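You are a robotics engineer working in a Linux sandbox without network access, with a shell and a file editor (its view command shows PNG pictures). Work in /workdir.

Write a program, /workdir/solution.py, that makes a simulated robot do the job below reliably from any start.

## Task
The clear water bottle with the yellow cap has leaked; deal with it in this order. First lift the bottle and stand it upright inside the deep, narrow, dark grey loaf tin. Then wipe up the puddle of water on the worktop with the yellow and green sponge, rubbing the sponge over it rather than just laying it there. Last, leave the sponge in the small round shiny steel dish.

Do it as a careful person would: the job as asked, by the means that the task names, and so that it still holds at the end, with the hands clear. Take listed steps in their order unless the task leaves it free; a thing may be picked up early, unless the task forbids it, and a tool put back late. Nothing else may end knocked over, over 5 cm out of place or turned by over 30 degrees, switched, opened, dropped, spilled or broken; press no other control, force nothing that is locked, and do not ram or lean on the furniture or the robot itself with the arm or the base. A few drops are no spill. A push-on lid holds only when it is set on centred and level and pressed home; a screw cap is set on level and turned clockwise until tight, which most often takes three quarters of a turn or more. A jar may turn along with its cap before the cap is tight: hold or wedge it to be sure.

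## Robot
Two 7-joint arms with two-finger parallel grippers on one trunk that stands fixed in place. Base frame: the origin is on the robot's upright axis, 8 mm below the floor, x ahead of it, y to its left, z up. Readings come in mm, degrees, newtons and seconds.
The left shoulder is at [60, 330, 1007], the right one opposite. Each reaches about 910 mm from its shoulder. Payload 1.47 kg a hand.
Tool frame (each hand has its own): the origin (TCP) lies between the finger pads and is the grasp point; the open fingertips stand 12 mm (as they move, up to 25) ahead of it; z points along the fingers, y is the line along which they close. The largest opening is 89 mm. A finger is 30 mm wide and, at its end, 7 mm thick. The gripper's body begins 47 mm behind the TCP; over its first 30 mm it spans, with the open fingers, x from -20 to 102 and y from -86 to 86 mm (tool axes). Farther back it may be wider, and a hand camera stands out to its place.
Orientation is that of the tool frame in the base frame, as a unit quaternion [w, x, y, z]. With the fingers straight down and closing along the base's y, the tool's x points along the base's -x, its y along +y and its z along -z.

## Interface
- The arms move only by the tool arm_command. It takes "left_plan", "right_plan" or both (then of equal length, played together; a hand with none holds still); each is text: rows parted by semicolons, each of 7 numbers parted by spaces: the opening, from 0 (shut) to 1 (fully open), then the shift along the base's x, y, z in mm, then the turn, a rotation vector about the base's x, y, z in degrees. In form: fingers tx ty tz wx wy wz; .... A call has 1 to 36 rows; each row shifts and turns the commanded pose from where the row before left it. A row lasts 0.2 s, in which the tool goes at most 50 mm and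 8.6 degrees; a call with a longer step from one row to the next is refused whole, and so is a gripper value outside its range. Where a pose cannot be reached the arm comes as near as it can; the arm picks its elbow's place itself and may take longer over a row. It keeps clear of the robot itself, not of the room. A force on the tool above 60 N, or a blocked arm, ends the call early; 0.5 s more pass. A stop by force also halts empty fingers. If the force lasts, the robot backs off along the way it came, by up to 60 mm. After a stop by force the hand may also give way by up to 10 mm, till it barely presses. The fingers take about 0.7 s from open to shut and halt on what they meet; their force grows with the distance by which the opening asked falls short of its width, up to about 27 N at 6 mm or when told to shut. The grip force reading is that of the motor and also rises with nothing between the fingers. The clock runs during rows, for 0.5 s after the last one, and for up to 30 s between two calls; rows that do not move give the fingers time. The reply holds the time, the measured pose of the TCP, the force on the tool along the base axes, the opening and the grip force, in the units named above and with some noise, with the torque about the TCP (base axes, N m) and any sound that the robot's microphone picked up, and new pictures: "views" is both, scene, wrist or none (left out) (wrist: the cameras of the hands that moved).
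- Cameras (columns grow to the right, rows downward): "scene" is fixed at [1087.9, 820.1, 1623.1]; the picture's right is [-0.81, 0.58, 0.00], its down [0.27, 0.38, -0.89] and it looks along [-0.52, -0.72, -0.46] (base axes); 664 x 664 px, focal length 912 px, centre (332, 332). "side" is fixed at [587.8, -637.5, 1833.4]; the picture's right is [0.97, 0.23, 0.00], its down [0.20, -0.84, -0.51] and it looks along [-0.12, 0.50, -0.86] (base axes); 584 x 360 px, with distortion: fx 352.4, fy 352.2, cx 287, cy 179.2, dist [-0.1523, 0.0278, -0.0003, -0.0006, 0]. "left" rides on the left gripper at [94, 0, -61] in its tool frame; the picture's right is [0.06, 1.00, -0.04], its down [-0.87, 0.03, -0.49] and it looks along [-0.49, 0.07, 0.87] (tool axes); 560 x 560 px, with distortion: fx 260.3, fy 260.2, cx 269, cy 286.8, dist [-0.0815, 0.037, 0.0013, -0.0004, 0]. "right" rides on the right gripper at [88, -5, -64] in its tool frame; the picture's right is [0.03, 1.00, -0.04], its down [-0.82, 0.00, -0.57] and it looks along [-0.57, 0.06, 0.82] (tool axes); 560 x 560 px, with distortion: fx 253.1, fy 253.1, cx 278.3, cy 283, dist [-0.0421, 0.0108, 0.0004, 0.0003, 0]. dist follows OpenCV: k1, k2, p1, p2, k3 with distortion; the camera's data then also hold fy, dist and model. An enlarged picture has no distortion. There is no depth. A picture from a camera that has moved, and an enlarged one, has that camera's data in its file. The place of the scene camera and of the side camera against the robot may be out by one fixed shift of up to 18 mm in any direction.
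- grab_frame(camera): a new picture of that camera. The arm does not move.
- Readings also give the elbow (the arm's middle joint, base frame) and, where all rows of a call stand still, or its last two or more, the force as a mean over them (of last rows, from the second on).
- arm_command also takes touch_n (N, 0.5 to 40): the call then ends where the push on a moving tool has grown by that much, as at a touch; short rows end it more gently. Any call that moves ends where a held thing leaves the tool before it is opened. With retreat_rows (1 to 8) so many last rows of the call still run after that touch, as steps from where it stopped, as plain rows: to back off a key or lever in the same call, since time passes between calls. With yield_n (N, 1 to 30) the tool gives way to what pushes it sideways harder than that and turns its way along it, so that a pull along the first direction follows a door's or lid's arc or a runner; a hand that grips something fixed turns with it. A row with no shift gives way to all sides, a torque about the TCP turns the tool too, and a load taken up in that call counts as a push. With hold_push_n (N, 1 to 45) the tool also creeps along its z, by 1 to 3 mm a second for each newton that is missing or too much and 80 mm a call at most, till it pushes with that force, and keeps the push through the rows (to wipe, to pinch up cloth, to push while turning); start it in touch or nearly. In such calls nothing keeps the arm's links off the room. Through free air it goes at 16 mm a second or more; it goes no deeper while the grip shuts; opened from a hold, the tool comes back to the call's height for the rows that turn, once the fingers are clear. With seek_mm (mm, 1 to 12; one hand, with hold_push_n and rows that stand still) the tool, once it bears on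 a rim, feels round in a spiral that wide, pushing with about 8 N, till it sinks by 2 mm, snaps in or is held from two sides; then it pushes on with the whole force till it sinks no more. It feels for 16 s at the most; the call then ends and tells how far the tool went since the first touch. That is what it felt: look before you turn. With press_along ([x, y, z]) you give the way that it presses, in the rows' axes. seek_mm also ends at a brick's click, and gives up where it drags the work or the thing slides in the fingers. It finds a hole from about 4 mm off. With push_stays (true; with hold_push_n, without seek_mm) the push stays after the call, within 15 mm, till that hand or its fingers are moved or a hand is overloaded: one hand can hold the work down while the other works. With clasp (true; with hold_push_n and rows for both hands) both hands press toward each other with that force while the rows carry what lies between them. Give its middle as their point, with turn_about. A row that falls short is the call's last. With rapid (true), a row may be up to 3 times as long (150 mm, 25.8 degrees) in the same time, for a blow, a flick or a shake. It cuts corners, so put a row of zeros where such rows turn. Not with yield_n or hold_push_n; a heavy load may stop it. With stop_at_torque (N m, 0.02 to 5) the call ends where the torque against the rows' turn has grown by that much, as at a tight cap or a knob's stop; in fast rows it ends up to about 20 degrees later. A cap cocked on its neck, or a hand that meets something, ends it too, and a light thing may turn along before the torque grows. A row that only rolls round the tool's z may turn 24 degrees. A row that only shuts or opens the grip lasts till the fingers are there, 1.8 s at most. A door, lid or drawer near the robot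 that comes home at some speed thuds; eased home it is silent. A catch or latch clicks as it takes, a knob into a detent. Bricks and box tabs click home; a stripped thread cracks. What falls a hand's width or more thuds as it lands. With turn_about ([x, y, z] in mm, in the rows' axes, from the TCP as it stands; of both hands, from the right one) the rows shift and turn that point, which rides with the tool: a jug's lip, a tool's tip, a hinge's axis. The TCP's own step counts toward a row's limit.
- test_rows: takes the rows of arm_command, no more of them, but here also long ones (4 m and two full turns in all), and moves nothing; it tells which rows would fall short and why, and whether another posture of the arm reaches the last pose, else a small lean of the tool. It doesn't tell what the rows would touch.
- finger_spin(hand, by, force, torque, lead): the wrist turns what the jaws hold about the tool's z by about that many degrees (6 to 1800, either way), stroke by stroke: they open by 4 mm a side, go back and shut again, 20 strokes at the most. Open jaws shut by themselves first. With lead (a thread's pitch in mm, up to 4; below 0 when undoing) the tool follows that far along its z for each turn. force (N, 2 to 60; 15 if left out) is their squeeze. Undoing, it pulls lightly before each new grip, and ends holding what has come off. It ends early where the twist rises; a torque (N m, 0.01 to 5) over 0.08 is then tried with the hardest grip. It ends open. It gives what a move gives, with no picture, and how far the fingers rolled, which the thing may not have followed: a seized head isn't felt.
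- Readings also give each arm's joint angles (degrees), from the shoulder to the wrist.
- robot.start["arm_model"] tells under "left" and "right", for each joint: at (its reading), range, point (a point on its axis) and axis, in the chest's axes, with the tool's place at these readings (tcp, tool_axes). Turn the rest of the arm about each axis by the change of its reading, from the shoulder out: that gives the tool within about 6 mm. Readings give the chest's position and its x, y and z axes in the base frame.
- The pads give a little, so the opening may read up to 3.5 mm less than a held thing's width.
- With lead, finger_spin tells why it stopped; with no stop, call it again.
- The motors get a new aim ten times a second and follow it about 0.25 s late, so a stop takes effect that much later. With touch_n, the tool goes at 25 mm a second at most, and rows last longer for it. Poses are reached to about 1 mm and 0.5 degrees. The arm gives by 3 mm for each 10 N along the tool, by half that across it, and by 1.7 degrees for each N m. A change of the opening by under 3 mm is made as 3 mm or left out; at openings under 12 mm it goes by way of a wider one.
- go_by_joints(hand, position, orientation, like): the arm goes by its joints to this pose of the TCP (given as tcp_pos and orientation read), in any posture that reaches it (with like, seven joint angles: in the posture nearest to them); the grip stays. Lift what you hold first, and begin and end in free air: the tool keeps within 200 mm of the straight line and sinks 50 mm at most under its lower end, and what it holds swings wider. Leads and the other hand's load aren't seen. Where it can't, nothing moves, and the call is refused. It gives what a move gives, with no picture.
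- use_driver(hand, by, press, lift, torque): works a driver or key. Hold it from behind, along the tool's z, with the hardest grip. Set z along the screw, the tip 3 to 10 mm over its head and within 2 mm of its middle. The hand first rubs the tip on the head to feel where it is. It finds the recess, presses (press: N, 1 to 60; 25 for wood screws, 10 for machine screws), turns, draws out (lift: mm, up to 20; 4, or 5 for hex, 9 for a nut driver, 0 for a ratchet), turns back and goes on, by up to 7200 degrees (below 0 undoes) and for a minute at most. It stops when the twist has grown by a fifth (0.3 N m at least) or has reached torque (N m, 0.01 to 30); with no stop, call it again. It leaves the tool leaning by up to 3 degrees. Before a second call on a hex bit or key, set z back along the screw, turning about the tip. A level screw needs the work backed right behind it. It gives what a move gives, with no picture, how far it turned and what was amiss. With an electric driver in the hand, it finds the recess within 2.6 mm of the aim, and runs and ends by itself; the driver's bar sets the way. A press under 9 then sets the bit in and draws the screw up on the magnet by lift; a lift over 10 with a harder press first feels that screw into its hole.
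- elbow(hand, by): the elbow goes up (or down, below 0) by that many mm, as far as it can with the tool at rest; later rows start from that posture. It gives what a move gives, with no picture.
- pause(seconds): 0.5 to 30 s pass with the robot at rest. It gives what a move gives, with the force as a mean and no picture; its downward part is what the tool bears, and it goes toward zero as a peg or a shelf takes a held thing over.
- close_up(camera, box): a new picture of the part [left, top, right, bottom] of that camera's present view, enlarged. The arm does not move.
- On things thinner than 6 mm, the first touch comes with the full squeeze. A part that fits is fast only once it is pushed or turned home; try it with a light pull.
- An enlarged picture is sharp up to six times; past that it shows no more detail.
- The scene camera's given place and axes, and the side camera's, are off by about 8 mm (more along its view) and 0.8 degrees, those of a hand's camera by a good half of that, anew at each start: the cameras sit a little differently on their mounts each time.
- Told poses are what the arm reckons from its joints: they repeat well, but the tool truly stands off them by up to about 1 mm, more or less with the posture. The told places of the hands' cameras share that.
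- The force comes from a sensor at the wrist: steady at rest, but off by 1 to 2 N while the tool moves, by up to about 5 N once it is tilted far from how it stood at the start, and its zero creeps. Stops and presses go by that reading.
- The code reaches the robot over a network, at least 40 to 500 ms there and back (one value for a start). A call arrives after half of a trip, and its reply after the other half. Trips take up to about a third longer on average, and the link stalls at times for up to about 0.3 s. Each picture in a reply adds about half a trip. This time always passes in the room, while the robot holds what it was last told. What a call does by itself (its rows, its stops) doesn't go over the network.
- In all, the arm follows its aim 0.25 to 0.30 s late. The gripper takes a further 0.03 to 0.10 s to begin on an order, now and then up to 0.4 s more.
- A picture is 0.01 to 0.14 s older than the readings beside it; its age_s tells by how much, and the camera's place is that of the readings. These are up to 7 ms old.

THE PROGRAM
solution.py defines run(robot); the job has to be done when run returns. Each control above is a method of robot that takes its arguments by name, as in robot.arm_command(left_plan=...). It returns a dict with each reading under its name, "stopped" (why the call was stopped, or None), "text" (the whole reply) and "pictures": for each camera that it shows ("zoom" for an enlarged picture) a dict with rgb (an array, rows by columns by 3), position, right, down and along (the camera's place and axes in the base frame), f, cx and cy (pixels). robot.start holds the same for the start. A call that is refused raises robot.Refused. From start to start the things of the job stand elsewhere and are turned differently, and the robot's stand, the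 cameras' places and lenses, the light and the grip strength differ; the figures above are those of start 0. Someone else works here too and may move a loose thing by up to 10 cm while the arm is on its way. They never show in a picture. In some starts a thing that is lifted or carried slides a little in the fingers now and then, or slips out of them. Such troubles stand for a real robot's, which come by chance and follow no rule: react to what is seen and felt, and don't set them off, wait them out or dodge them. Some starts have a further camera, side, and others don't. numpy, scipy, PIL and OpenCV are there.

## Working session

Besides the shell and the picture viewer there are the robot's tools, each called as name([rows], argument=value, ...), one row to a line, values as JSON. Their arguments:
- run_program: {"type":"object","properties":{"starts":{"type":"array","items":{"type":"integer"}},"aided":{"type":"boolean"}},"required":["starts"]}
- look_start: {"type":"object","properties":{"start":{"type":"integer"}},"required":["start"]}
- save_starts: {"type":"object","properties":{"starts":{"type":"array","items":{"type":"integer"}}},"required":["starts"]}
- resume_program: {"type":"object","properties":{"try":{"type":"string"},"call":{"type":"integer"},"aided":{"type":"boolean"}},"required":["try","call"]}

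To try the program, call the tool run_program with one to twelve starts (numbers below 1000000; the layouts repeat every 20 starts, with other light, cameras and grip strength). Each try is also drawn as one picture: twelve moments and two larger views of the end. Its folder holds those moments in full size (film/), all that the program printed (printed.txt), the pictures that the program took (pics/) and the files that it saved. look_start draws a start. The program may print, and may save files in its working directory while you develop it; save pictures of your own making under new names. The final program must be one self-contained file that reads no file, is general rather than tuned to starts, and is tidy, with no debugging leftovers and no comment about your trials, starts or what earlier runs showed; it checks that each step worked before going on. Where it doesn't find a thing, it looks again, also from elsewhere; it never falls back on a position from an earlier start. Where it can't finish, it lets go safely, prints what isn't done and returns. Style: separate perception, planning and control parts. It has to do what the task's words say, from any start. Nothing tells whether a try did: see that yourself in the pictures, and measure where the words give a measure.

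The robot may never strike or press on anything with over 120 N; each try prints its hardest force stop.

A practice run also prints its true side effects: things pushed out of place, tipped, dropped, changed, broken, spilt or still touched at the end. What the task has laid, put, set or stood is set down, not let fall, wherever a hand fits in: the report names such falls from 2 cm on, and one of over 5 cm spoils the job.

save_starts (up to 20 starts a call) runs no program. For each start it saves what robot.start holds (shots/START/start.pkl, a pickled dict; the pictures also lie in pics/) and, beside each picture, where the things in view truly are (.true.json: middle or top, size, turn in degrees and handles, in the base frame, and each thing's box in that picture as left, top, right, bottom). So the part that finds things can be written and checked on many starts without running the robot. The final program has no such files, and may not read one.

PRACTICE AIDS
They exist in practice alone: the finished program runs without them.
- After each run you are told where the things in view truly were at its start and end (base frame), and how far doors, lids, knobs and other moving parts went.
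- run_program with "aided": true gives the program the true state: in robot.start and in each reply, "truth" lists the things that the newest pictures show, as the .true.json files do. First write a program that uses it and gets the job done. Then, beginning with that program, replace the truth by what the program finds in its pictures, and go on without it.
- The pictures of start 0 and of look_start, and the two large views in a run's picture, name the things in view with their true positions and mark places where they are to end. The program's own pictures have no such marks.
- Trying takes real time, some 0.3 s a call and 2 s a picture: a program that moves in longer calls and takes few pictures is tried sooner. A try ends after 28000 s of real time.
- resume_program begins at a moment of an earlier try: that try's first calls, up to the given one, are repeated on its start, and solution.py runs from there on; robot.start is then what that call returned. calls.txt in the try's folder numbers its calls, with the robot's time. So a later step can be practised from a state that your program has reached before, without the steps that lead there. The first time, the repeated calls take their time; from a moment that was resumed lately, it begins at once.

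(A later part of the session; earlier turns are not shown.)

View /workdir/v/a.png

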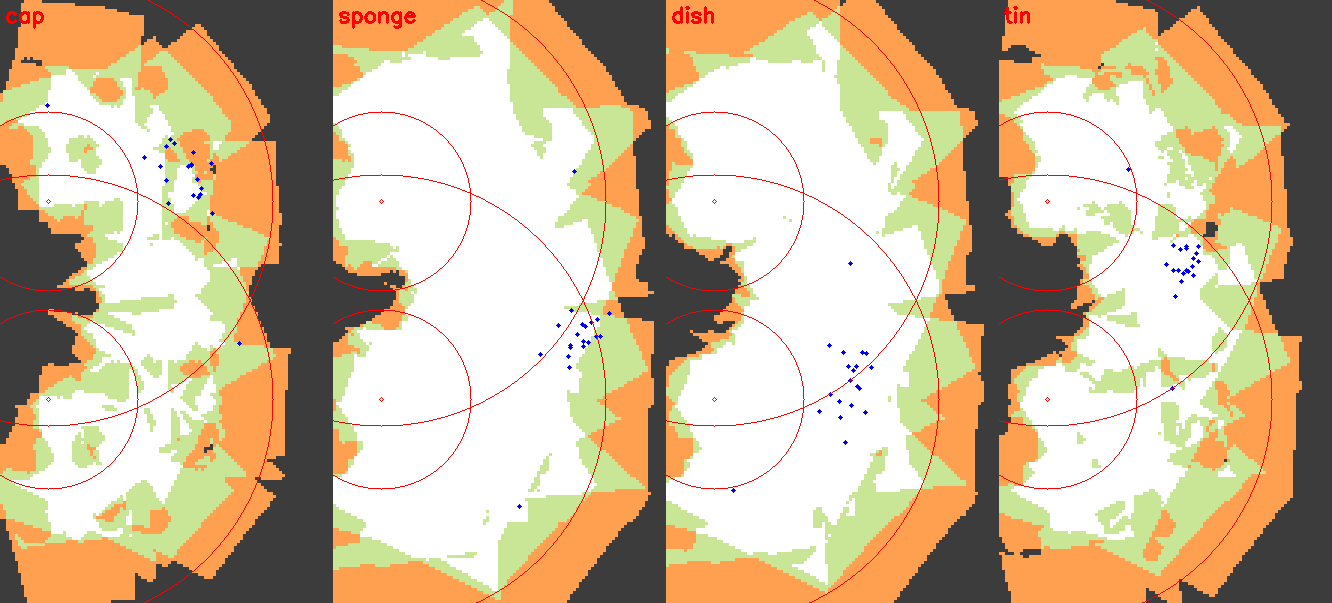

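```bash
cd /workdir && ls && cat mk.sh && wc -l src/*.py && cat src/00_head.py src/10_view.py src/20_things.py
```

```text
cand0.pkl
cand1.pkl
collect.py
core.py
dev.py
ed.py
feat.pkl
lib0.py
lib1.py
logwrap.py
mk.sh
mont.py
o1
o2
o3
o4
old_things.py
pics
runs
shots
show.sh
solution.py
src
src_v1
src_v2
start0
t_cal.py
t_cand.py
t_cap.py
t_chk.py
t_cover.py
t_det.py
t_dish.py
t_f2.py
t_feat.py
t_film.py
t_mock.py
t_plan.py
t_pud.py
t_pud0.py
t_reach.py
t_replay.py
t_sag.py
t_shape.py
t_snap.py
t_v2.py
t_ves.py
t_w104.py
t_wet.py
t_wet2.py
t_wipe.py
t_yel.py
tab.py
v
ves0.pkl
ves1.pkl
wet.pkl
x_force.py
x_lies.py
cd /workdir; cat src/*.py > core.py; cat core.py logwrap.py $1 > solution.py; python -m pyflakes core.py 2>/dev/null; python -c "import solution"; wc -l core.py
  189 src/00_head.py
  242 src/10_view.py
  154 src/20_things.py
  152 src/25_vessels.py
  125 src/30_puddle.py
  316 src/40_plan.py
  120 src/50_control.py
  264 src/60_job.py
 1562 total
"""Stand the leaking bottle in the loaf tin, rub up the puddle, leave the sponge in the dish.

The file has five parts: geometry, perception, planning, control and the job itself.
Lengths are in mm, angles in degrees, forces in N, places in the robot's base frame.
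"""
import copy
import itertools
import math
from collections import deque
from dataclasses import dataclass, replace
from functools import cached_property, lru_cache

import cv2
import numpy as np
from scipy import ndimage
from scipy.optimize import least_squares
from scipy.spatial.transform import Rotation

# Rough figures that the searches start from; the true ones are measured.
WORKTOP_GUESS = 914.0
BOTTLE_HEIGHT, BOTTLE_RADIUS = 194.0, 31.0
CAP_HEIGHT, CAP_RADIUS = 12.5, 15.2
TIN_SIZE, TIN_TAPER, TIN_LIP = np.array([239.0, 124.0, 67.0]), 15.0, 6.0
DISH_RADIUS, DISH_FLOOR_RADIUS, DISH_HEIGHT = 75.7, 55.5, 32.0
SPONGE_SIZE = np.array([92.0, 64.0, 32.0])
MOVED_AT_MOST = 130.0

FULL_OPENING = 89.0
CAMERA_PLACE = np.array([91.0, 0.0, -62.0])
CAP_GRIP_DEPTH = 8.0
BOTTLE_LIFT = 98.0
FINGERTIP_CLEARANCE = 7.0
TOUCH_FORCE, WIPE_FORCE = 3.5, 5.0
WIPE_ROUNDS = 3
ATTEMPTS = 6

# Where the cameras search: the angle outward from straight ahead of a shoulder, and the distance from it.
SEARCH_SPOTS = ((-12, 480), (25, 420), (-25, 700), (80, 400), (40, 580), (0, 740),
                (-5, 300), (50, 300), (105, 320), (-45, 520), (35, 740), (80, 640))


# ======================================================================================
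# Geometry
# ======================================================================================

UP = np.array([0.0, 0.0, 1.0])
LEVEL = (0.0, 0.0)
FLIP = Rotation.from_euler("x", 180, degrees=True)


def wrap(angle, period=360.0):
    return (angle + period / 2) % period - period / 2


def heading(vector):
    return math.degrees(math.atan2(vector[1], vector[0]))


def direction(angle):
    return np.array([math.cos(math.radians(angle)), math.sin(math.radians(angle)), 0.0])


def level_distance(a, b):
    return math.hypot(a[0] - b[0], a[1] - b[1])


def at_height(point, z):
    return np.array([point[0], point[1], z], float)


def unit(vectors):
    return vectors / np.maximum(np.linalg.norm(vectors, axis=-1, keepdims=True), 1e-9)


def angle_between(a, b):
    return math.degrees(math.atan2(np.linalg.norm(np.cross(a, b)), a @ b))


def turned(points, yaw):
    return points @ np.array([direction(yaw), direction(yaw + 90), UP])


def attitude(yaw, tilt):
    """A turn about the upright, followed by a tilt about the base's x and y."""
    return Rotation.from_euler("zxy", [yaw, *tilt], degrees=True)


def circle(radius, count=72):
    angles = np.linspace(0, 2 * np.pi, count, endpoint=False)
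    return radius * np.stack([np.cos(angles), np.sin(angles), 0 * angles], -1)


def rounded_rectangle(length, width, corner, counts=(24, 12)):
    """Outline points, anticlockwise; counts are for a long and a short side."""
    a, b = length / 2 - corner, width / 2 - corner
    centres = np.array([[a, b, 0], [-a, b, 0], [-a, -b, 0], [a, -b, 0], [a, b, 0]])
    ring = circle(corner, 12)
    parts = []
    for i in range(4):
        parts.append(centres[i] + ring[3 * i + 1:3 * i + 3])
        parts.append(np.linspace(centres[i], centres[i + 1], counts[i % 2]) + ring[(3 * i + 3) % 12])
    return np.concatenate(parts)


def box_points(box, spacing=math.inf):
    """A lattice through a box given as three (low, high) pairs; by default its corners."""
    ticks = [np.linspace(lo, hi, 2 + int(abs(hi - lo) / spacing)) for lo, hi in box]
    return np.array(list(itertools.product(*ticks)))


def fingertip_lead(opening):
    """How far the fingertips stand ahead of the TCP; they swing forward as they close."""
    return math.sqrt(55.0 ** 2 - (opening / 2 - 9.0) ** 2) - 30.0


def jaw_boxes(opening):
    """The two fingers and their two linkages, as boxes in the tool frame."""
    half, tip = opening / 2, fingertip_lead(opening)
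    fingers = [((-15, 15), (s * half, s * (half + 11)), (tip - 42, tip)) for s in (-1, 1)]
    links = [((-16, 16), (s * max(half - 22, 0), s * (half + 41)), (-70, tip - 36)) for s in (-1, 1)]
    return fingers + links


@dataclass(frozen=True)
class Pose:
    """A tool pose. With no pitch and roll the fingers point down and yaw is the heading of the
    camera's side. Pitch leans the fingers toward that heading; roll tips the closing line."""
    p: np.ndarray
    yaw: float
    pitch: float = 0.0
    roll: float = 0.0

    @classmethod
    def of(cls, p, rotation):
        yaw, roll, pitch = (rotation * FLIP).as_euler("ZXY", degrees=True)
        return cls(np.array(p, float), yaw, -pitch, roll)

    @cached_property
    def rotation(self):
        return Rotation.from_euler("ZXY", [self.yaw, self.roll, -self.pitch], degrees=True) * FLIP

    @cached_property
    def axes(self):
        return self.rotation.as_matrix()

    def at(self, p):
        return replace(self, p=np.asarray(p, float))

    def raised(self, height):
        return self.at(self.p + height * UP)

    def backed(self, distance):
        return self.at(self.p - distance * self.axes[:, 2])

    def backed_to(self, z):
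        return self.backed(max(0.0, (self.p[2] - z) / self.axes[2, 2]))

    def to_base(self, points):
        return np.asarray(points) @ self.axes.T + self.p

    def to_tool(self, points):
        return (np.asarray(points) - self.p) @ self.axes


@dataclass(frozen=True)
class Grid:
    """A level square raster about a point; columns run along x, rows along y."""
    centre: np.ndarray
    half: float
    step: float

    @cached_property
    def points(self):
        ticks = np.arange(-self.half, self.half + self.step / 2, self.step)
        x, y = np.meshgrid(ticks, ticks)
        return (np.stack([x, y, 0 * x], -1) + self.centre).astype(np.float32)

    def to_base(self, cells):
        xy = np.asarray(cells, float) * self.step - self.half + self.centre[:2]
        return np.concatenate([xy, np.full(xy.shape[:-1] + (1,), self.centre[2])], -1)

    def to_cells(self, points):
        return (np.asarray(points)[..., :2] - self.centre[:2] + self.half) / self.step

    def mask_of(self, outline):
        mask = np.zeros(self.points.shape[:2], np.uint8)
        return cv2.fillPoly(mask, [np.round(self.to_cells(outline)).astype(np.int32)], 1) > 0


# ======================================================================================
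# Perception: hand cameras
# ======================================================================================

def sample(image, pixels):
    """Bilinear values of an image at an array of (column, row) places."""
    flat = np.asarray(pixels, np.float32).reshape(-1, 2)
    padded = np.pad(flat, ((0, -len(flat) % 1024), (0, 0))).reshape(-1, 1024, 2)
    values = cv2.remap(image, padded, None, cv2.INTER_LINEAR, borderMode=cv2.BORDER_REPLICATE)
    return values.reshape(-1, *image.shape[2:])[:len(flat)].reshape(pixels.shape[:-1] + image.shape[2:])


def blur(image, sigma):
    return cv2.GaussianBlur(image.astype(np.float32), (0, 0), sigma)


def grow(mask, radius):
    """Widen a mask by so many cells, or shrink it if the radius is negative."""
    disc = cv2.getStructuringElement(cv2.MORPH_ELLIPSE, (2 * abs(round(radius)) + 1,) * 2)
    return (cv2.dilate if radius > 0 else cv2.erode)(mask.astype(np.uint8), disc) > 0


def blobs(mask, least):
    """The outer contours of a mask's patches that cover at least so many cells."""
    contours, _ = cv2.findContours(mask.astype(np.uint8), cv2.RETR_EXTERNAL, cv2.CHAIN_APPROX_NONE)
    return [c[:, 0] for c in contours if cv2.contourArea(c) >= least]


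def solidity(contour):
    return cv2.contourArea(contour) / cv2.contourArea(cv2.convexHull(contour))


def edge_field(image, softness):
    """Edge normals with doubled angles, of length up to 1 whatever the contrast."""
    gx, gy = (cv2.Sobel(image, cv2.CV_32F, *order) / 8 for order in ((1, 0), (0, 1)))
    xx, yy, xy = (gx * gx).mean(2), (gy * gy).mean(2), (gx * gy).mean(2)
    return np.stack([xx - yy, 2 * xy], -1) / (xx + yy + softness ** 2)[..., None]


class View:
    """One picture of a hand camera, placed by the latest estimate of that camera's mount."""

    def __init__(self, picture, tool, opening, mount, load=None):
        self.rgb = np.asarray(picture["rgb"], np.uint8)
        self.tool, self.opening, self.mount, self.load = tool, opening, mount, load
        self.told_position = np.array(picture["position"], float)
        self.told_axes = np.array([picture[name] for name in ("right", "down", "along")], float)
        self.focal = np.array([picture["f"], picture.get("fy") or picture["f"]], float)
        self.middle = np.array([picture["cx"], picture["cy"]], float)
        self.dist = np.zeros(5) if picture.get("dist") is None else np.array(picture["dist"], float)

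    @property
    def position(self):
        return self.told_position + self.mount.shift @ self.told_axes

    @property
    def axes(self):
        return self.mount.turn @ self.told_axes

    def project(self, points):
        local = (points - self.position) @ self.axes.T
        depth = np.maximum(local[..., 2], 1.0)
        x, y = local[..., 0] / depth, local[..., 1] / depth
        k1, k2, p1, p2, k3 = self.dist
        r2 = np.minimum(x * x + y * y, 3.0)
        gain = 1 + r2 * (k1 + r2 * (k2 + r2 * k3)) + 2 * np.clip(p1 * y + p2 * x, -0.01, 0.01)
        return np.stack([x * gain + p2 * r2, y * gain + p1 * r2], -1) * self.focal + self.middle

    def local_rays(self, pixels):
        flat = ((np.asarray(pixels, float) - self.middle) / self.focal).reshape(-1, 1, 2)
        ideal = cv2.undistortPoints(flat, np.eye(3), self.dist)[:, 0]
        return unit(np.column_stack([ideal, np.ones(len(ideal))]))

    def rays(self, pixels):
        return self.local_rays(pixels) @ self.axes

    def on_level(self, pixels, z):
        rays = self.rays(pixels)
        return self.position + rays * ((z - self.position[2]) / np.minimum(rays[:, 2:], -0.05))

    def silhouette(self, points):
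        hull = cv2.convexHull(np.clip(self.project(points), -4000, 4000).astype(np.int32))
        return cv2.fillConvexPoly(np.zeros(self.rgb.shape[:2], np.uint8), hull, 1) > 0

    @cached_property
    def open_view(self):
        """1 where the picture shows the room, 0 on its border, the gripper and what that holds."""
        hidden = np.ones(self.rgb.shape[:2], bool)
        hidden[1:-1, 1:-1] = False
        for box in jaw_boxes(self.opening) + [((-28, 28), (-56, 56), (-80, -45))]:
            hidden |= self.silhouette(self.tool.to_base(box_points(box, 25)))
        if self.load is not None:
            hidden |= self.silhouette(self.tool.to_base(self.load))
        return (~grow(hidden, 5)).astype(np.float32)

    def shows(self, points):
        return sample(self.open_view, self.project(points)) > 0.99

    def steepness(self, point):
        return math.degrees(math.asin(unit(self.position - point)[2]))

    @cached_property
    def colour(self):
        """The picture scaled so that the bare worktop, its commonest pale grey, reads (1, 1, 1)."""
        image = blur(self.rgb, 0.7)
        pixels = image[::4, ::4][self.open_view[::4, ::4] > 0]
        pale = pixels[(pixels.min(1) > 0.68 * pixels.max(1)) & (pixels.max(1) > 60)]
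        if len(pale) < 50:
            return image / 170.0
        low, high = np.percentile(pale.sum(1), [55, 92])
        return image / np.median(pale[(pale.sum(1) >= low) & (pale.sum(1) <= high)], axis=0)

    @cached_property
    def hsv(self):
        return cv2.split(cv2.cvtColor(self.colour.astype(np.float32), cv2.COLOR_RGB2HSV))

    @cached_property
    def log_colour(self):
        return np.log(self.colour + 0.08)

    @cached_property
    def edges(self):
        return blur(edge_field(self.log_colour, 0.012), 0.7) * self.open_view[..., None]

    @cached_property
    def bare(self):
        """Where the picture shows the bare worktop, in light or shade."""
        _, saturation, value = self.hsv
        return grow((value > 0.42) & (saturation < 0.16), -1)

    def tones(self, points):
        """The saturation and brightness that the view shows at points."""
        return [sample(channel, self.project(points)) for channel in self.hsv[1:]]

    def flattened(self, image, grid):
        """An image of this view laid onto a level grid, and the cells that the view shows."""
        pixels = self.project(grid.points)
        return sample(image, pixels), sample(self.open_view, pixels) > 0.99

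    def field(self, z, step):
        """A grid over what the view shows of a level."""
        return Grid(self.on_level([self.middle - [0, 60]], z)[0], 1.35 * (self.position[2] - z) + 40, step)

    @cached_property
    def landmarks(self):
        """Rays (camera axes) and descriptors of distinct spots, found in a view from above."""
        grid = self.field(WORKTOP_GUESS, 1.4)
        flat, shown = self.flattened(cv2.cvtColor(self.rgb, cv2.COLOR_RGB2GRAY), grid)
        flat = (255 * np.sqrt(flat / 255)).astype(np.uint8)
        finder = cv2.SIFT_create(700, contrastThreshold=0.015)
        spots, descriptors = finder.detectAndCompute(flat, grow(shown, -6).astype(np.uint8))
        if len(spots) < 8:
            return None
        return self.local_rays(self.project(grid.to_base([spot.pt for spot in spots]))), descriptors


def ray_gaps(first, second, first_rays, second_rays):
    """Where pairs of rays from two views pass each other: signed gaps and middle points."""
    a, b = first_rays @ first.axes, second_rays @ second.axes
    base, normal = second.position - first.position, np.cross(a, b)
    sine = np.maximum(np.linalg.norm(normal, axis=1), 1e-6)
    along = (np.cross(base, b) * normal).sum(1) / sine ** 2
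    return normal @ base / sine, first.position + a * along[:, None]


def fingertip_outline(opening):
    """Points on the fingertips' outline as the hand camera sees it, and the way out of the
    finger at each (tool frame)."""
    half, tip = opening / 2 + 0.5, fingertip_lead(opening)
    edges = [((-15, half, tip - 28), (-15, half, tip - 5), 10, (-1, -1, 0)),
             ((-10, half, tip), (10, half, tip), 10, (0, -1, 1)),
             ((14, half + 2.5, tip), (14, half + 5.5, tip), 6, (1, 0, 1)),
             ((15, half + 7, tip - 10), (15, half + 7, tip - 4), 6, (1, 1, 0))]
    points = np.concatenate([np.linspace(a, b, count) for a, b, count, _ in edges])
    outward = unit(np.concatenate([np.tile(way, (count, 1)) for _, _, count, way in edges]))
    return np.concatenate([points, points * [1, -1, 1]]), np.concatenate([outward, outward * [1, -1, 1]])


class Mount:
    """How a hand camera truly sits, against its told place: a shift and a turn in its own axes.

    The open fingertips in its pictures give the shift; spots seen from several poses give both."""

    def __init__(self):
        self.shift, self.turn = np.zeros(3), np.eye(3)
        self.views, self.matches = [], []

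    def learn(self, view):
        view = copy.copy(view)
        self.views.append(view)
        fingers = self._find_fingertips()
        self._solve(fingers)
        for earlier in self.views[-6:-1]:
            self._match(earlier, view)
        self._solve(fingers)

    def _find_fingertips(self):
        view = self.views[-1]
        brightest = np.log(blur(np.max([v.rgb.max(2) for v in self.views], axis=0), 1.0) + 25)
        points, outward = fingertip_outline(view.opening)
        edge = view.tool.to_base(points)
        along = np.gradient(view.project(edge).reshape(-1, 2, 2), axis=1).reshape(-1, 2)
        normals = unit(along[:, ::-1] * [1, -1])
        away = view.project(view.tool.to_base(points + outward)) - view.project(edge)
        normals *= np.sign((normals * away).sum(1, keepdims=True))
        best = np.zeros(3)
        for span, spacing, reach in ((14, 2.0, 4.0), (2, 0.5, 1.5)):
            shifts = best + box_points([(-span, span), (-span, span), (-2 * span, 2 * span)], spacing)
            pixels = view.project(edge - ((shifts - self.shift) @ view.told_axes)[:, None])
            rise = sample(brightest, pixels + reach * normals) - sample(brightest, pixels - reach * normals)
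            pick = np.argmax(np.minimum(rise, 0.7).mean(1))
            best = shifts[pick]
        clear = rise[pick] > 0.15
        return view, edge[clear], pixels[pick][clear], normals[clear]

    def _match(self, first, second):
        if None in (first.landmarks, second.landmarks) or np.linalg.norm(first.position - second.position) < 50:
            return
        pairs = cv2.BFMatcher().knnMatch(first.landmarks[1], second.landmarks[1], k=2)
        pairs = np.array([(a.queryIdx, a.trainIdx) for a, b in pairs if a.distance < 0.75 * b.distance])
        if len(pairs) == 0:
            return
        a, b = first.landmarks[0][pairs[:, 0]], second.landmarks[0][pairs[:, 1]]
        gaps, points = ray_gaps(first, second, a, b)
        good = (np.abs(gaps) < 15) & (np.abs(points[:, 2] - WORKTOP_GUESS - 30) < 80)
        if good.sum() >= 4:
            self.matches.append((first, second, a[good], b[good]))

    def _solve(self, fingers):
        view, edge, pixels, normals = fingers

        def errors(x):
            self.shift, self.turn = x[:3], Rotation.from_rotvec(x[3:], degrees=True).as_matrix()
            tips = ((view.project(edge) - pixels) * normals).sum(1)
            gaps = [ray_gaps(*match)[0] for match in self.matches]
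            softened = [np.sign(g) * np.sqrt(np.log1p(np.square(g / 0.8))) for g in gaps]
            return np.concatenate([x[:3] / [4, 4, 10], x[3:] / 0.4, tips / 2, *softened])

        start = np.r_[self.shift, Rotation.from_matrix(self.turn).as_rotvec(degrees=True)]
        errors(least_squares(errors, start).x)



# ======================================================================================
# Perception: the bottle and the sponge, by their colours
# ======================================================================================

@dataclass(frozen=True)
class Sighting:
    """A thing as one view shows it, with its outline in pixels; of two, the greater merit wins."""
    thing: object
    view: View
    outline: np.ndarray
    merit: float


def best_of(sightings):
    return max((s for s in sightings if s.merit > 0), key=lambda s: s.merit, default=None)


def within_range(thing, last_seen):
    return last_seen is None or level_distance(thing.place, last_seen.place) < MOVED_AT_MOST


def yellow(view, lowest_hue=37, lowest_saturation=0.38):
    hue, saturation, value = view.hsv
    return (hue > lowest_hue) & (hue < 70) & (saturation > lowest_saturation) & (value > 0.2)


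def green(view, lowest_hue=70):
    hue, saturation, value = view.hsv
    return (hue >= lowest_hue) & (hue < 170) & (saturation > 0.14) & (saturation * value > 0.055)


def whole_blobs(view, mask, least):
    """Outlines of the compact patches that nothing of the gripper or the picture's border cuts."""
    free = grow(view.open_view > 0, -2)
    return [c for c in blobs(grow(grow(mask, -1), 1), least)
            if free[c[:, 1], c[:, 0]].mean() > 0.95 and solidity(c) > 0.85]


def fit_silhouettes(outlines, make, start, spread):
    """Fit a convex thing to (view, outline) pairs; gives the thing and its misfit in pixels."""
    ways = circle(1, 36)[:, :2].T
    seen = [(view, (outline @ ways).max(0) + 0.3) for view, outline in outlines]
    start = np.asarray(start, float)

    def misfit(x):
        solid = make(x).solid
        return np.concatenate([(view.project(solid) @ ways).max(0) - extent for view, extent in seen])

    x = least_squares(lambda x: np.r_[misfit(x), 2 * (x - start) / spread], start,
                      loss="soft_l1", x_scale=spread, max_nfev=25).x
    return make(x), np.sqrt(np.mean(misfit(x) ** 2))


@dataclass(frozen=True)
class Bottle:
    """The bottle, placed by the top of its yellow cap, which is all that shows well of it."""
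    place: np.ndarray
    scale: float = 1.0
    yaw: float = 0.0
    tilt: tuple = LEVEL

    @property
    def solid(self):
        ring = circle(CAP_RADIUS, 32)
        return self.place + self.scale * np.concatenate([0.92 * ring, ring - 1.5 * UP, ring - CAP_HEIGHT * UP])

    @property
    def body(self):
        rings = [(CAP_RADIUS + 2, 0), (BOTTLE_RADIUS + 2, 65), (BOTTLE_RADIUS + 2, BOTTLE_HEIGHT)]
        return self.place + self.scale * np.concatenate([circle(r, 16) - depth * UP for r, depth in rings])

    def fitted(self, outlines):
        return fit_silhouettes(outlines, lambda x: Bottle(x[:3], x[3]), [*self.place, 1.0], [200, 200, 15, 0.04])

    def shows_in(self, view):
        """Whether a view has the cap's colour where the cap should be."""
        return yellow(view, 33, 0.25)[view.silhouette(self.solid)].mean() > 0.7

    def sag(self, view):
        """How far below its supposed place a close view shows the cap."""
        coloured = yellow(view, 35, 0.4) - 0.5
        return max(range(0, 36, 3), key=lambda depth: coloured[view.silhouette(self.solid - depth * UP)].sum())

    @classmethod
    def spot(cls, view, worktop, last_seen):
        found, z = [], worktop + BOTTLE_HEIGHT
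        near_green = grow(grow(green(view), -2), 5)
        for limits in itertools.product((35, 39, 43, 47), (0.25, 0.4)):
            for outline in whole_blobs(view, yellow(view, *limits), 60):
                footprint = view.on_level(outline, z - CAP_HEIGHT / 2)
                width = min(cv2.minAreaRect(footprint[:, :2].astype(np.float32))[1])
                guess = cls(at_height(footprint.mean(0), z))
                if (22 < width < 42 and within_range(guess, last_seen)
                        and near_green[outline[:, 1], outline[:, 0]].mean() < 0.25):
                    bottle, misfit = guess.fitted([(view, outline)])
                    doubt = misfit / math.sqrt(cv2.contourArea(outline)) + abs(bottle.scale - 1) / 8
                    found.append(Sighting(bottle, view, outline, 0.06 - doubt))
        return best_of(found)


@dataclass(frozen=True)
class Sponge:
    """The sponge as it lies, placed by the middle of its underside; yaw is along its length."""
    place: np.ndarray
    yaw: float
    size: np.ndarray
    tilt: tuple = LEVEL

    @property
    def solid(self):
        outline = rounded_rectangle(*self.size[:2], 7.0, (2, 2))
        faces = np.concatenate([outline + UP, outline + (self.size[2] - 1) * UP])
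        return self.place + attitude(self.yaw, self.tilt).apply(faces)

    def fitted(self, outlines):
        """The sponge that fits the outlines: level, unless several views show that it leans on something."""
        start, spread = [*self.place, self.yaw, *self.size], [200, 200, 30 if len(outlines) > 1 else 4, 90, 3, 2, 0.7]
        fits = [fit_silhouettes(outlines, lambda x: Sponge(x[:3], x[3], x[4:]), start, spread)]
        if len(outlines) > 1 and fits[0][1] > 0.8:
            for tilt in circle(20, 4)[:, :2]:
                sponge, misfit = fit_silhouettes(outlines, lambda x: Sponge(x[:3], x[3], x[4:7], tuple(x[7:])),
                                                 [*start, *tilt], [*spread, 30, 30])
                if math.hypot(*sponge.tilt) > 9 and misfit < 0.6 * fits[0][1]:
                    fits.append((sponge, misfit))
        return min(fits, key=lambda fit: fit[1])

    def shows_in(self, view):
        """Whether a view, however near, has the sponge's colours where the sponge should be."""
        expected = view.silhouette(self.solid) & (view.open_view > 0)
        return (green(view) | yellow(view, 33, 0.25))[expected].sum() > 0.75 * expected.sum()

    @classmethod
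    def sightings_in(cls, view, mask, worktop, last_seen):
        for outline in whole_blobs(view, grow(grow(mask, 1), -1), 250):
            footprint = view.on_level(outline, worktop + SPONGE_SIZE[2])[:, :2].astype(np.float32)
            centre, sides, angle = cv2.minAreaRect(footprint)
            flat = cls(at_height(centre, worktop), angle + 90 * (sides[0] < sides[1]), SPONGE_SIZE)
            if not (25 < min(sides) < 115 and 70 < max(sides) < 150 and within_range(flat, last_seen)):
                continue
            patch = cv2.fillPoly(np.zeros(mask.shape, np.uint8), [outline], 1) > 0
            on_edge = replace(flat, size=SPONGE_SIZE[[0, 2, 1]])
            for guess in (flat, replace(flat, yaw=flat.yaw + 90), on_edge):
                sponge, misfit = guess.fitted([(view, outline)])
                doubt = (misfit / math.sqrt(patch.sum()) + np.abs(sponge.size - guess.size).sum() / 1200
                         + 0.01 * (guess is on_edge) + 0.012 * (green(view)[patch].mean() < 0.1))
                yield Sighting(sponge, view, outline, 0.035 - doubt)

    @classmethod
    def spot(cls, view, worktop, last_seen):
        """By both its colours or, where steel mirrors the yellow, by the green alone."""
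        both = (cls.sightings_in(view, green(view) | yellow(view, hue), worktop, last_seen) for hue in (38, 45))
        return best_of(itertools.chain(*both)) or best_of(cls.sightings_in(view, green(view, 85), worktop, last_seen))
```

```bash
cd /workdir && cat src/25_vessels.py src/30_puddle.py
```

```text
# ======================================================================================
# Perception: the tin and the dish, by their edges
# ======================================================================================

def doubled_normals(closed):
    """The normals of a closed flat curve, with doubled angles as in edge_field."""
    tx, ty = np.moveaxis(unit(np.roll(closed, -1, -2) - np.roll(closed, 1, -2)), -1, 0)
    return np.stack([ty * ty - tx * tx, -2 * tx * ty], -1)


def edge_support(view, curve):
    """For each point of a closed curve, from 0 to 1, how well an edge of the picture runs along it."""
    pixels = view.project(curve)
    return np.maximum((sample(view.edges, pixels) * doubled_normals(pixels)).sum(-1), 0.0)


@dataclass(frozen=True)
class Vessel:
    """An open vessel, placed by the middle of its underside.

    Each kind has the curves RIM, FLOOR and EDGES in its own frame, and the YAWS to try."""
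    place: np.ndarray
    yaw: float = 0.0
    scale: float = 1.0

    def to_base(self, points):
        return self.place + self.scale * turned(points, self.yaw)

    def to_own(self, points):
        return turned(points - self.place, -self.yaw) / self.scale

    @property
    def rim(self):
        return self.to_base(self.RIM)

    @property
    def solid(self):
        return self.to_base(np.concatenate([self.RIM, self.FLOOR]))

    def snapped(self, view, scale):
        """The vessel nudged till its edges lie best on the picture's; one step can hop across a lip."""
        def support(v):
            return sum(edge_support(view, v.to_base(c)).sum() for c in v.EDGES) - (50 * (v.scale - scale)) ** 2

        best, three = self, (0, -1, 1)
        nudges = list(itertools.product(three, three, three if len(self.YAWS) > 1 else (0,), three))
        for step in (4.0, 2.5, 1.5, TIN_LIP, 1.5, 0.8):
            best = max((type(self)(best.to_base(step * np.array([x, y, 0.0])), best.yaw + step * turn / 2,
                                   best.scale + step * swell / 130) for x, y, turn, swell in nudges), key=support)
        return best

    def shows_in(self, view):
        """Whether what a view shows of the rim, however little, lies where it should."""
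        rims = self.rim + box_points([(-7, 7), (-7, 7), (-6, 6)], 1.6)[:, None]
        return edge_support(view, rims).sum(1).max() >= 0.62 * view.shows(self.rim).sum() - 2

    @classmethod
    def candidates(cls, view, grid):
        """The places on a grid at rim height where a view's edges follow the rim, best first."""
        flat, shown = view.flattened(blur(view.log_colour, 0.8), grid)
        field = blur(edge_field(flat, 0.02) * grow(shown, -1)[..., None], 1.0)
        stamp = Grid(np.zeros(3), 148.0, grid.step)
        shapes = [cls(-cls.RIM[0, 2] * UP, yaw, scale) for yaw in cls.YAWS for scale in (0.97, 1.03)]
        best, which = np.full(shown.shape, -1.0, np.float32), np.zeros(shown.shape, int)
        for index, shape in enumerate(shapes):
            cells = stamp.to_cells(shape.rim)
            kernel = np.zeros(stamp.points.shape[:2] + (2,), np.float32)
            kernel[tuple(np.round(cells[:, ::-1]).astype(int).T)] = doubled_normals(cells) / len(cells)
            score = sum(cv2.filter2D(field[..., i], -1, kernel[..., i], borderType=cv2.BORDER_CONSTANT)
                        for i in (0, 1))
            which[score > best] = index
            best = np.maximum(best, score)
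        peaks = np.argwhere((best == ndimage.maximum_filter(best, 5)) & (best > 0.15))
        for row, column in sorted(peaks, key=lambda peak: -best[tuple(peak)])[:100]:
            shape = shapes[which[row, column]]
            yield replace(shape, place=shape.place + grid.to_base([column, row]))

    @classmethod
    def spot(cls, view, worktop, last_seen):
        """Near where it was last seen it may be half hidden; elsewhere most of it must show."""
        def possible(vessel):
            rim, floor = (view.shows(vessel.to_base(curve)).mean() for curve in (cls.RIM, 0.8 * cls.FLOOR))
            return (rim > (0.5 if last_seen else 0.75) and floor > 0.2 and view.steepness(vessel.place) > 42
                    and within_range(vessel, last_seen) and vessel.has_its_colour(view))

        level = worktop + cls.RIM[0, 2]
        if last_seen:
            unmoved = [replace(last_seen, place=at_height(last_seen.place, worktop))]
            grid, scale = Grid(at_height(last_seen.place, level), 280.0, 4.0), last_seen.scale
        else:
            unmoved, grid, scale = [], view.field(level, 4.0), 1.0
        rough = itertools.islice(filter(possible, itertools.chain(unmoved, cls.candidates(view, grid))), 5)
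        fine = filter(possible, (vessel.snapped(view, scale) for vessel in rough))
        return best_of(Sighting(v, view, view.project(v.rim), v.likeness(view) - 0.65) for v in fine)


def tin_ring(inset, height=TIN_SIZE[2] - 2):
    return rounded_rectangle(*(TIN_SIZE[:2] - 2 * inset), max(16.0 - inset, 6.0)) + height * UP


class Tin(Vessel):
    """The loaf tin; yaw is along its length."""
    RIM, FLOOR = tin_ring(0.5), tin_ring(TIN_TAPER, 0)
    EDGES = RIM, tin_ring(0.5 + TIN_LIP)
    YAWS = range(0, 180, 5)

    def has_its_colour(self, view):
        wall = self.to_base(tin_ring(9))
        saturation, value = view.tones(wall[view.shows(wall)])
        return np.mean((value < 0.8) & (saturation < 0.3)) > 0.8 and np.median(value) < 0.62

    def likeness(self, view):
        """From 0 to 1: a lip with clear edges on every side."""
        outer, inner = (edge_support(view, self.to_base(curve)) for curve in self.EDGES)
        lip, seen = 0.7 * np.maximum(outer, inner) + 0.3 * np.minimum(outer, inner), view.shows(self.rim)
        sides = [lip[side][seen[side]].mean() for side in np.split(np.arange(len(lip)), [27, 41, 67])
                 if seen[side].mean() > 0.3]
        return (lip[seen].mean() + min(sides)) / 2 if len(sides) > 2 else 0.0

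    def distance(self, points):
        """How far points are from the tin, taken as a solid block; below zero within it."""
        own = self.to_own(points)
        taper = TIN_TAPER * np.clip(1 - own[..., 2:] / TIN_SIZE[2], 0, 1)
        return np.maximum((np.abs(own[..., :2]) - TIN_SIZE[:2] / 2 + taper).max(-1), own[..., 2] - TIN_SIZE[2])


class Dish(Vessel):
    """The round steel dish."""
    RIM, FLOOR = circle(DISH_RADIUS) + DISH_HEIGHT * UP, circle(DISH_FLOOR_RADIUS) + 2 * UP
    EDGES = RIM, FLOOR
    YAWS = (0,)

    def has_its_colour(self, view):
        floor = self.to_base(0.8 * self.FLOOR)
        saturation, value = view.tones(floor[view.shows(floor)])
        return np.median(saturation) < 0.3 and np.median(value) > 0.25

    def likeness(self, view):
        """From 0 to 1: a round rim, and a round floor with nothing on it."""
        curves = [self.to_base(curve) for curve in self.EDGES]
        support = np.mean([edge_support(view, c).sum() / max(view.shows(c).sum(), 20) for c in curves])
        middle = self.to_base(np.concatenate([circle(radius) + 15 * UP for radius in (10, 20, 30, 38)]))
        roughness = np.linalg.norm(sample(view.edges, view.project(middle)), axis=1).mean()
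        return support - max(0.0, roughness - 0.3)

    def distance(self, points):
        """How far points are from the dish, taken as a solid block; below zero within it."""
        own = self.to_own(points)
        radius = np.interp(own[..., 2], [0, DISH_HEIGHT], [DISH_FLOOR_RADIUS, DISH_RADIUS])
        return np.maximum(np.linalg.norm(own[..., :2], axis=-1) - radius, own[..., 2] - DISH_HEIGHT)


# ======================================================================================
# Perception: the puddle
# ======================================================================================

def wetness_maps(view, grid):
    """Water makes the worktop bluer and darker: a map of each, on about the same scale,
    and the cells that show plain worktop, wet or dry."""
    flat, shown = view.flattened(view.log_colour, grid)
    plain = shown & (flat.mean(2) > -0.55) & (np.ptp(flat, axis=2) < 0.17)
    return blur(flat[..., 1:].mean(2) - flat[..., 0], 1.2), blur(-0.3 * flat.mean(2), 0.8), plain


@dataclass(frozen=True)
class Puddle:
    outline: np.ndarray

    @property
    def place(self):
        return self.outline.mean(0)

    @classmethod
    def spot(cls, view, worktop, last_seen):
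        """A sharply bounded wet patch with calm worktop round it; shadows count less, having no tint."""
        grid = Grid(at_height(last_seen.place, worktop), 130.0, 2.0) if last_seen else view.field(worktop, 2.0)
        bluer, darker, plain = wetness_maps(view, grid)
        calm = (plain & (np.abs(darker - blur(darker, 3)) < 0.008)).astype(np.float32)
        found = []
        for wetness, level in itertools.product((bluer, darker), np.arange(-0.06, 0.13, 0.006)):
            for cells in blobs(grow(grow(plain & (wetness > level), -1), 1), 1500 / grid.step ** 2):
                sides = np.array(cv2.minAreaRect(cells)[1]) * grid.step
                if solidity(cells) < 0.9 or sides.min() < 38 or sides.max() > 150:
                    continue
                outline, out = grid.to_base(cells), unit(cells - cells.mean(0))
                step, tint = (sample(m, cells - 2 * out) - sample(m, cells + 2.5 * out) for m in (wetness, bluer))
                contrast = np.percentile(step * (step < 0.12) * sample(calm, cells + 7 * out), 35)
                contrast *= 1.0 if abs(np.median(tint)) > 0.015 else 0.5
                inside = grid.mask_of(outline)
                if plain[inside].mean() > 0.97 and calm[grow(inside, -4)].mean() > 0.35:
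                    found.append(Sighting(cls(outline), view, view.project(outline), contrast - 0.009))
        return best_of(found)

    def wet_share(self, view):
        """The part of the outline at which a view shows a step from wet to dry, or is blocked.
        A shadow, being soft, makes no such step."""
        grid = Grid(self.place, 110.0, 2.0)
        *maps, plain = wetness_maps(view, grid)
        cells = grid.to_cells(self.outline)
        across = cells + np.arange(-8, 9)[:, None, None] * unit(cells - cells.mean(0))
        clear = sample(grow(plain, -2).astype(np.float32), across) > 0.99
        profiles = ndimage.uniform_filter1d([sample(m, across) for m in maps], 7, mode="wrap")
        falls = profiles[:, :-4] - profiles[:, 4:]
        steps = (falls[:, 4:9] - np.maximum(0, np.maximum(falls[:, :5], falls[:, 8:]))).max((0, 1))
        return np.mean((steps > 0.012) & clear.all(0)) + max(0.0, 0.75 - clear.all(0).mean())


# ======================================================================================
# Perception: what is known of the scene
# ======================================================================================

class Scene:
    """The latest estimates of the worktop's level and of each kind of thing."""

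    def __init__(self):
        self.worktop = WORKTOP_GUESS
        self.things, self.sightings, self.views = {}, {}, deque(maxlen=4)

    def __contains__(self, kind):
        return kind in self.things

    def __getitem__(self, kind):
        return self.things[kind]

    def forget(self, kind):
        self.things.pop(kind, None)

    def expect(self, thing):
        self.things[type(thing)] = thing

    def _note(self, sighting):
        self.expect(sighting.thing)
        self.sightings[type(sighting.thing)] = [sighting]

    def set_worktop(self, level):
        """Take the measured level, and place anew what was placed by the guess."""
        self.worktop = level
        for kind in (Tin, Dish, Puddle):
            if kind in self:
                self.relocate(kind, self.sightings[kind][-1].view)

    def search(self, kind, views):
        """Look for a thing anywhere in some views."""
        sighting = best_of(filter(None, (kind.spot(view, self.worktop, None) for view in views)))
        if sighting:
            self._note(sighting)

    def relocate(self, kind, view):
        """Look for a thing near where it was; tells whether it was found."""
        sighting = kind.spot(view, self.worktop, self[kind])
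        if sighting:
            self._note(sighting)
        return sighting is not None

    def stands(self, kind, view):
        """Whether a view, however little it shows of a vessel, bears out that it has not moved."""
        sighting = kind.spot(view, self.worktop, self[kind])
        if sighting and sighting.merit > 0.11:
            return level_distance(sighting.thing.place, self[kind].place) < 12
        return self[kind].shows_in(view)

    def triangulate(self, kind, view):
        """Place the bottle or sponge exactly, by this view and those since it was relocated.

        Tells whether this view outlines it and agrees with them."""
        sighting = kind.spot(view, self.worktop, self[kind])
        if sighting is None:
            return False
        sightings = [*self.sightings[kind], sighting]
        thing, misfit = self[kind].fitted([(s.view, s.outline) for s in sightings])
        if misfit > 2.5 or np.linalg.norm(thing.place - self[kind].place) > 40:
            return False
        self.expect(thing)
        self.sightings[kind] = sightings
        return True
```

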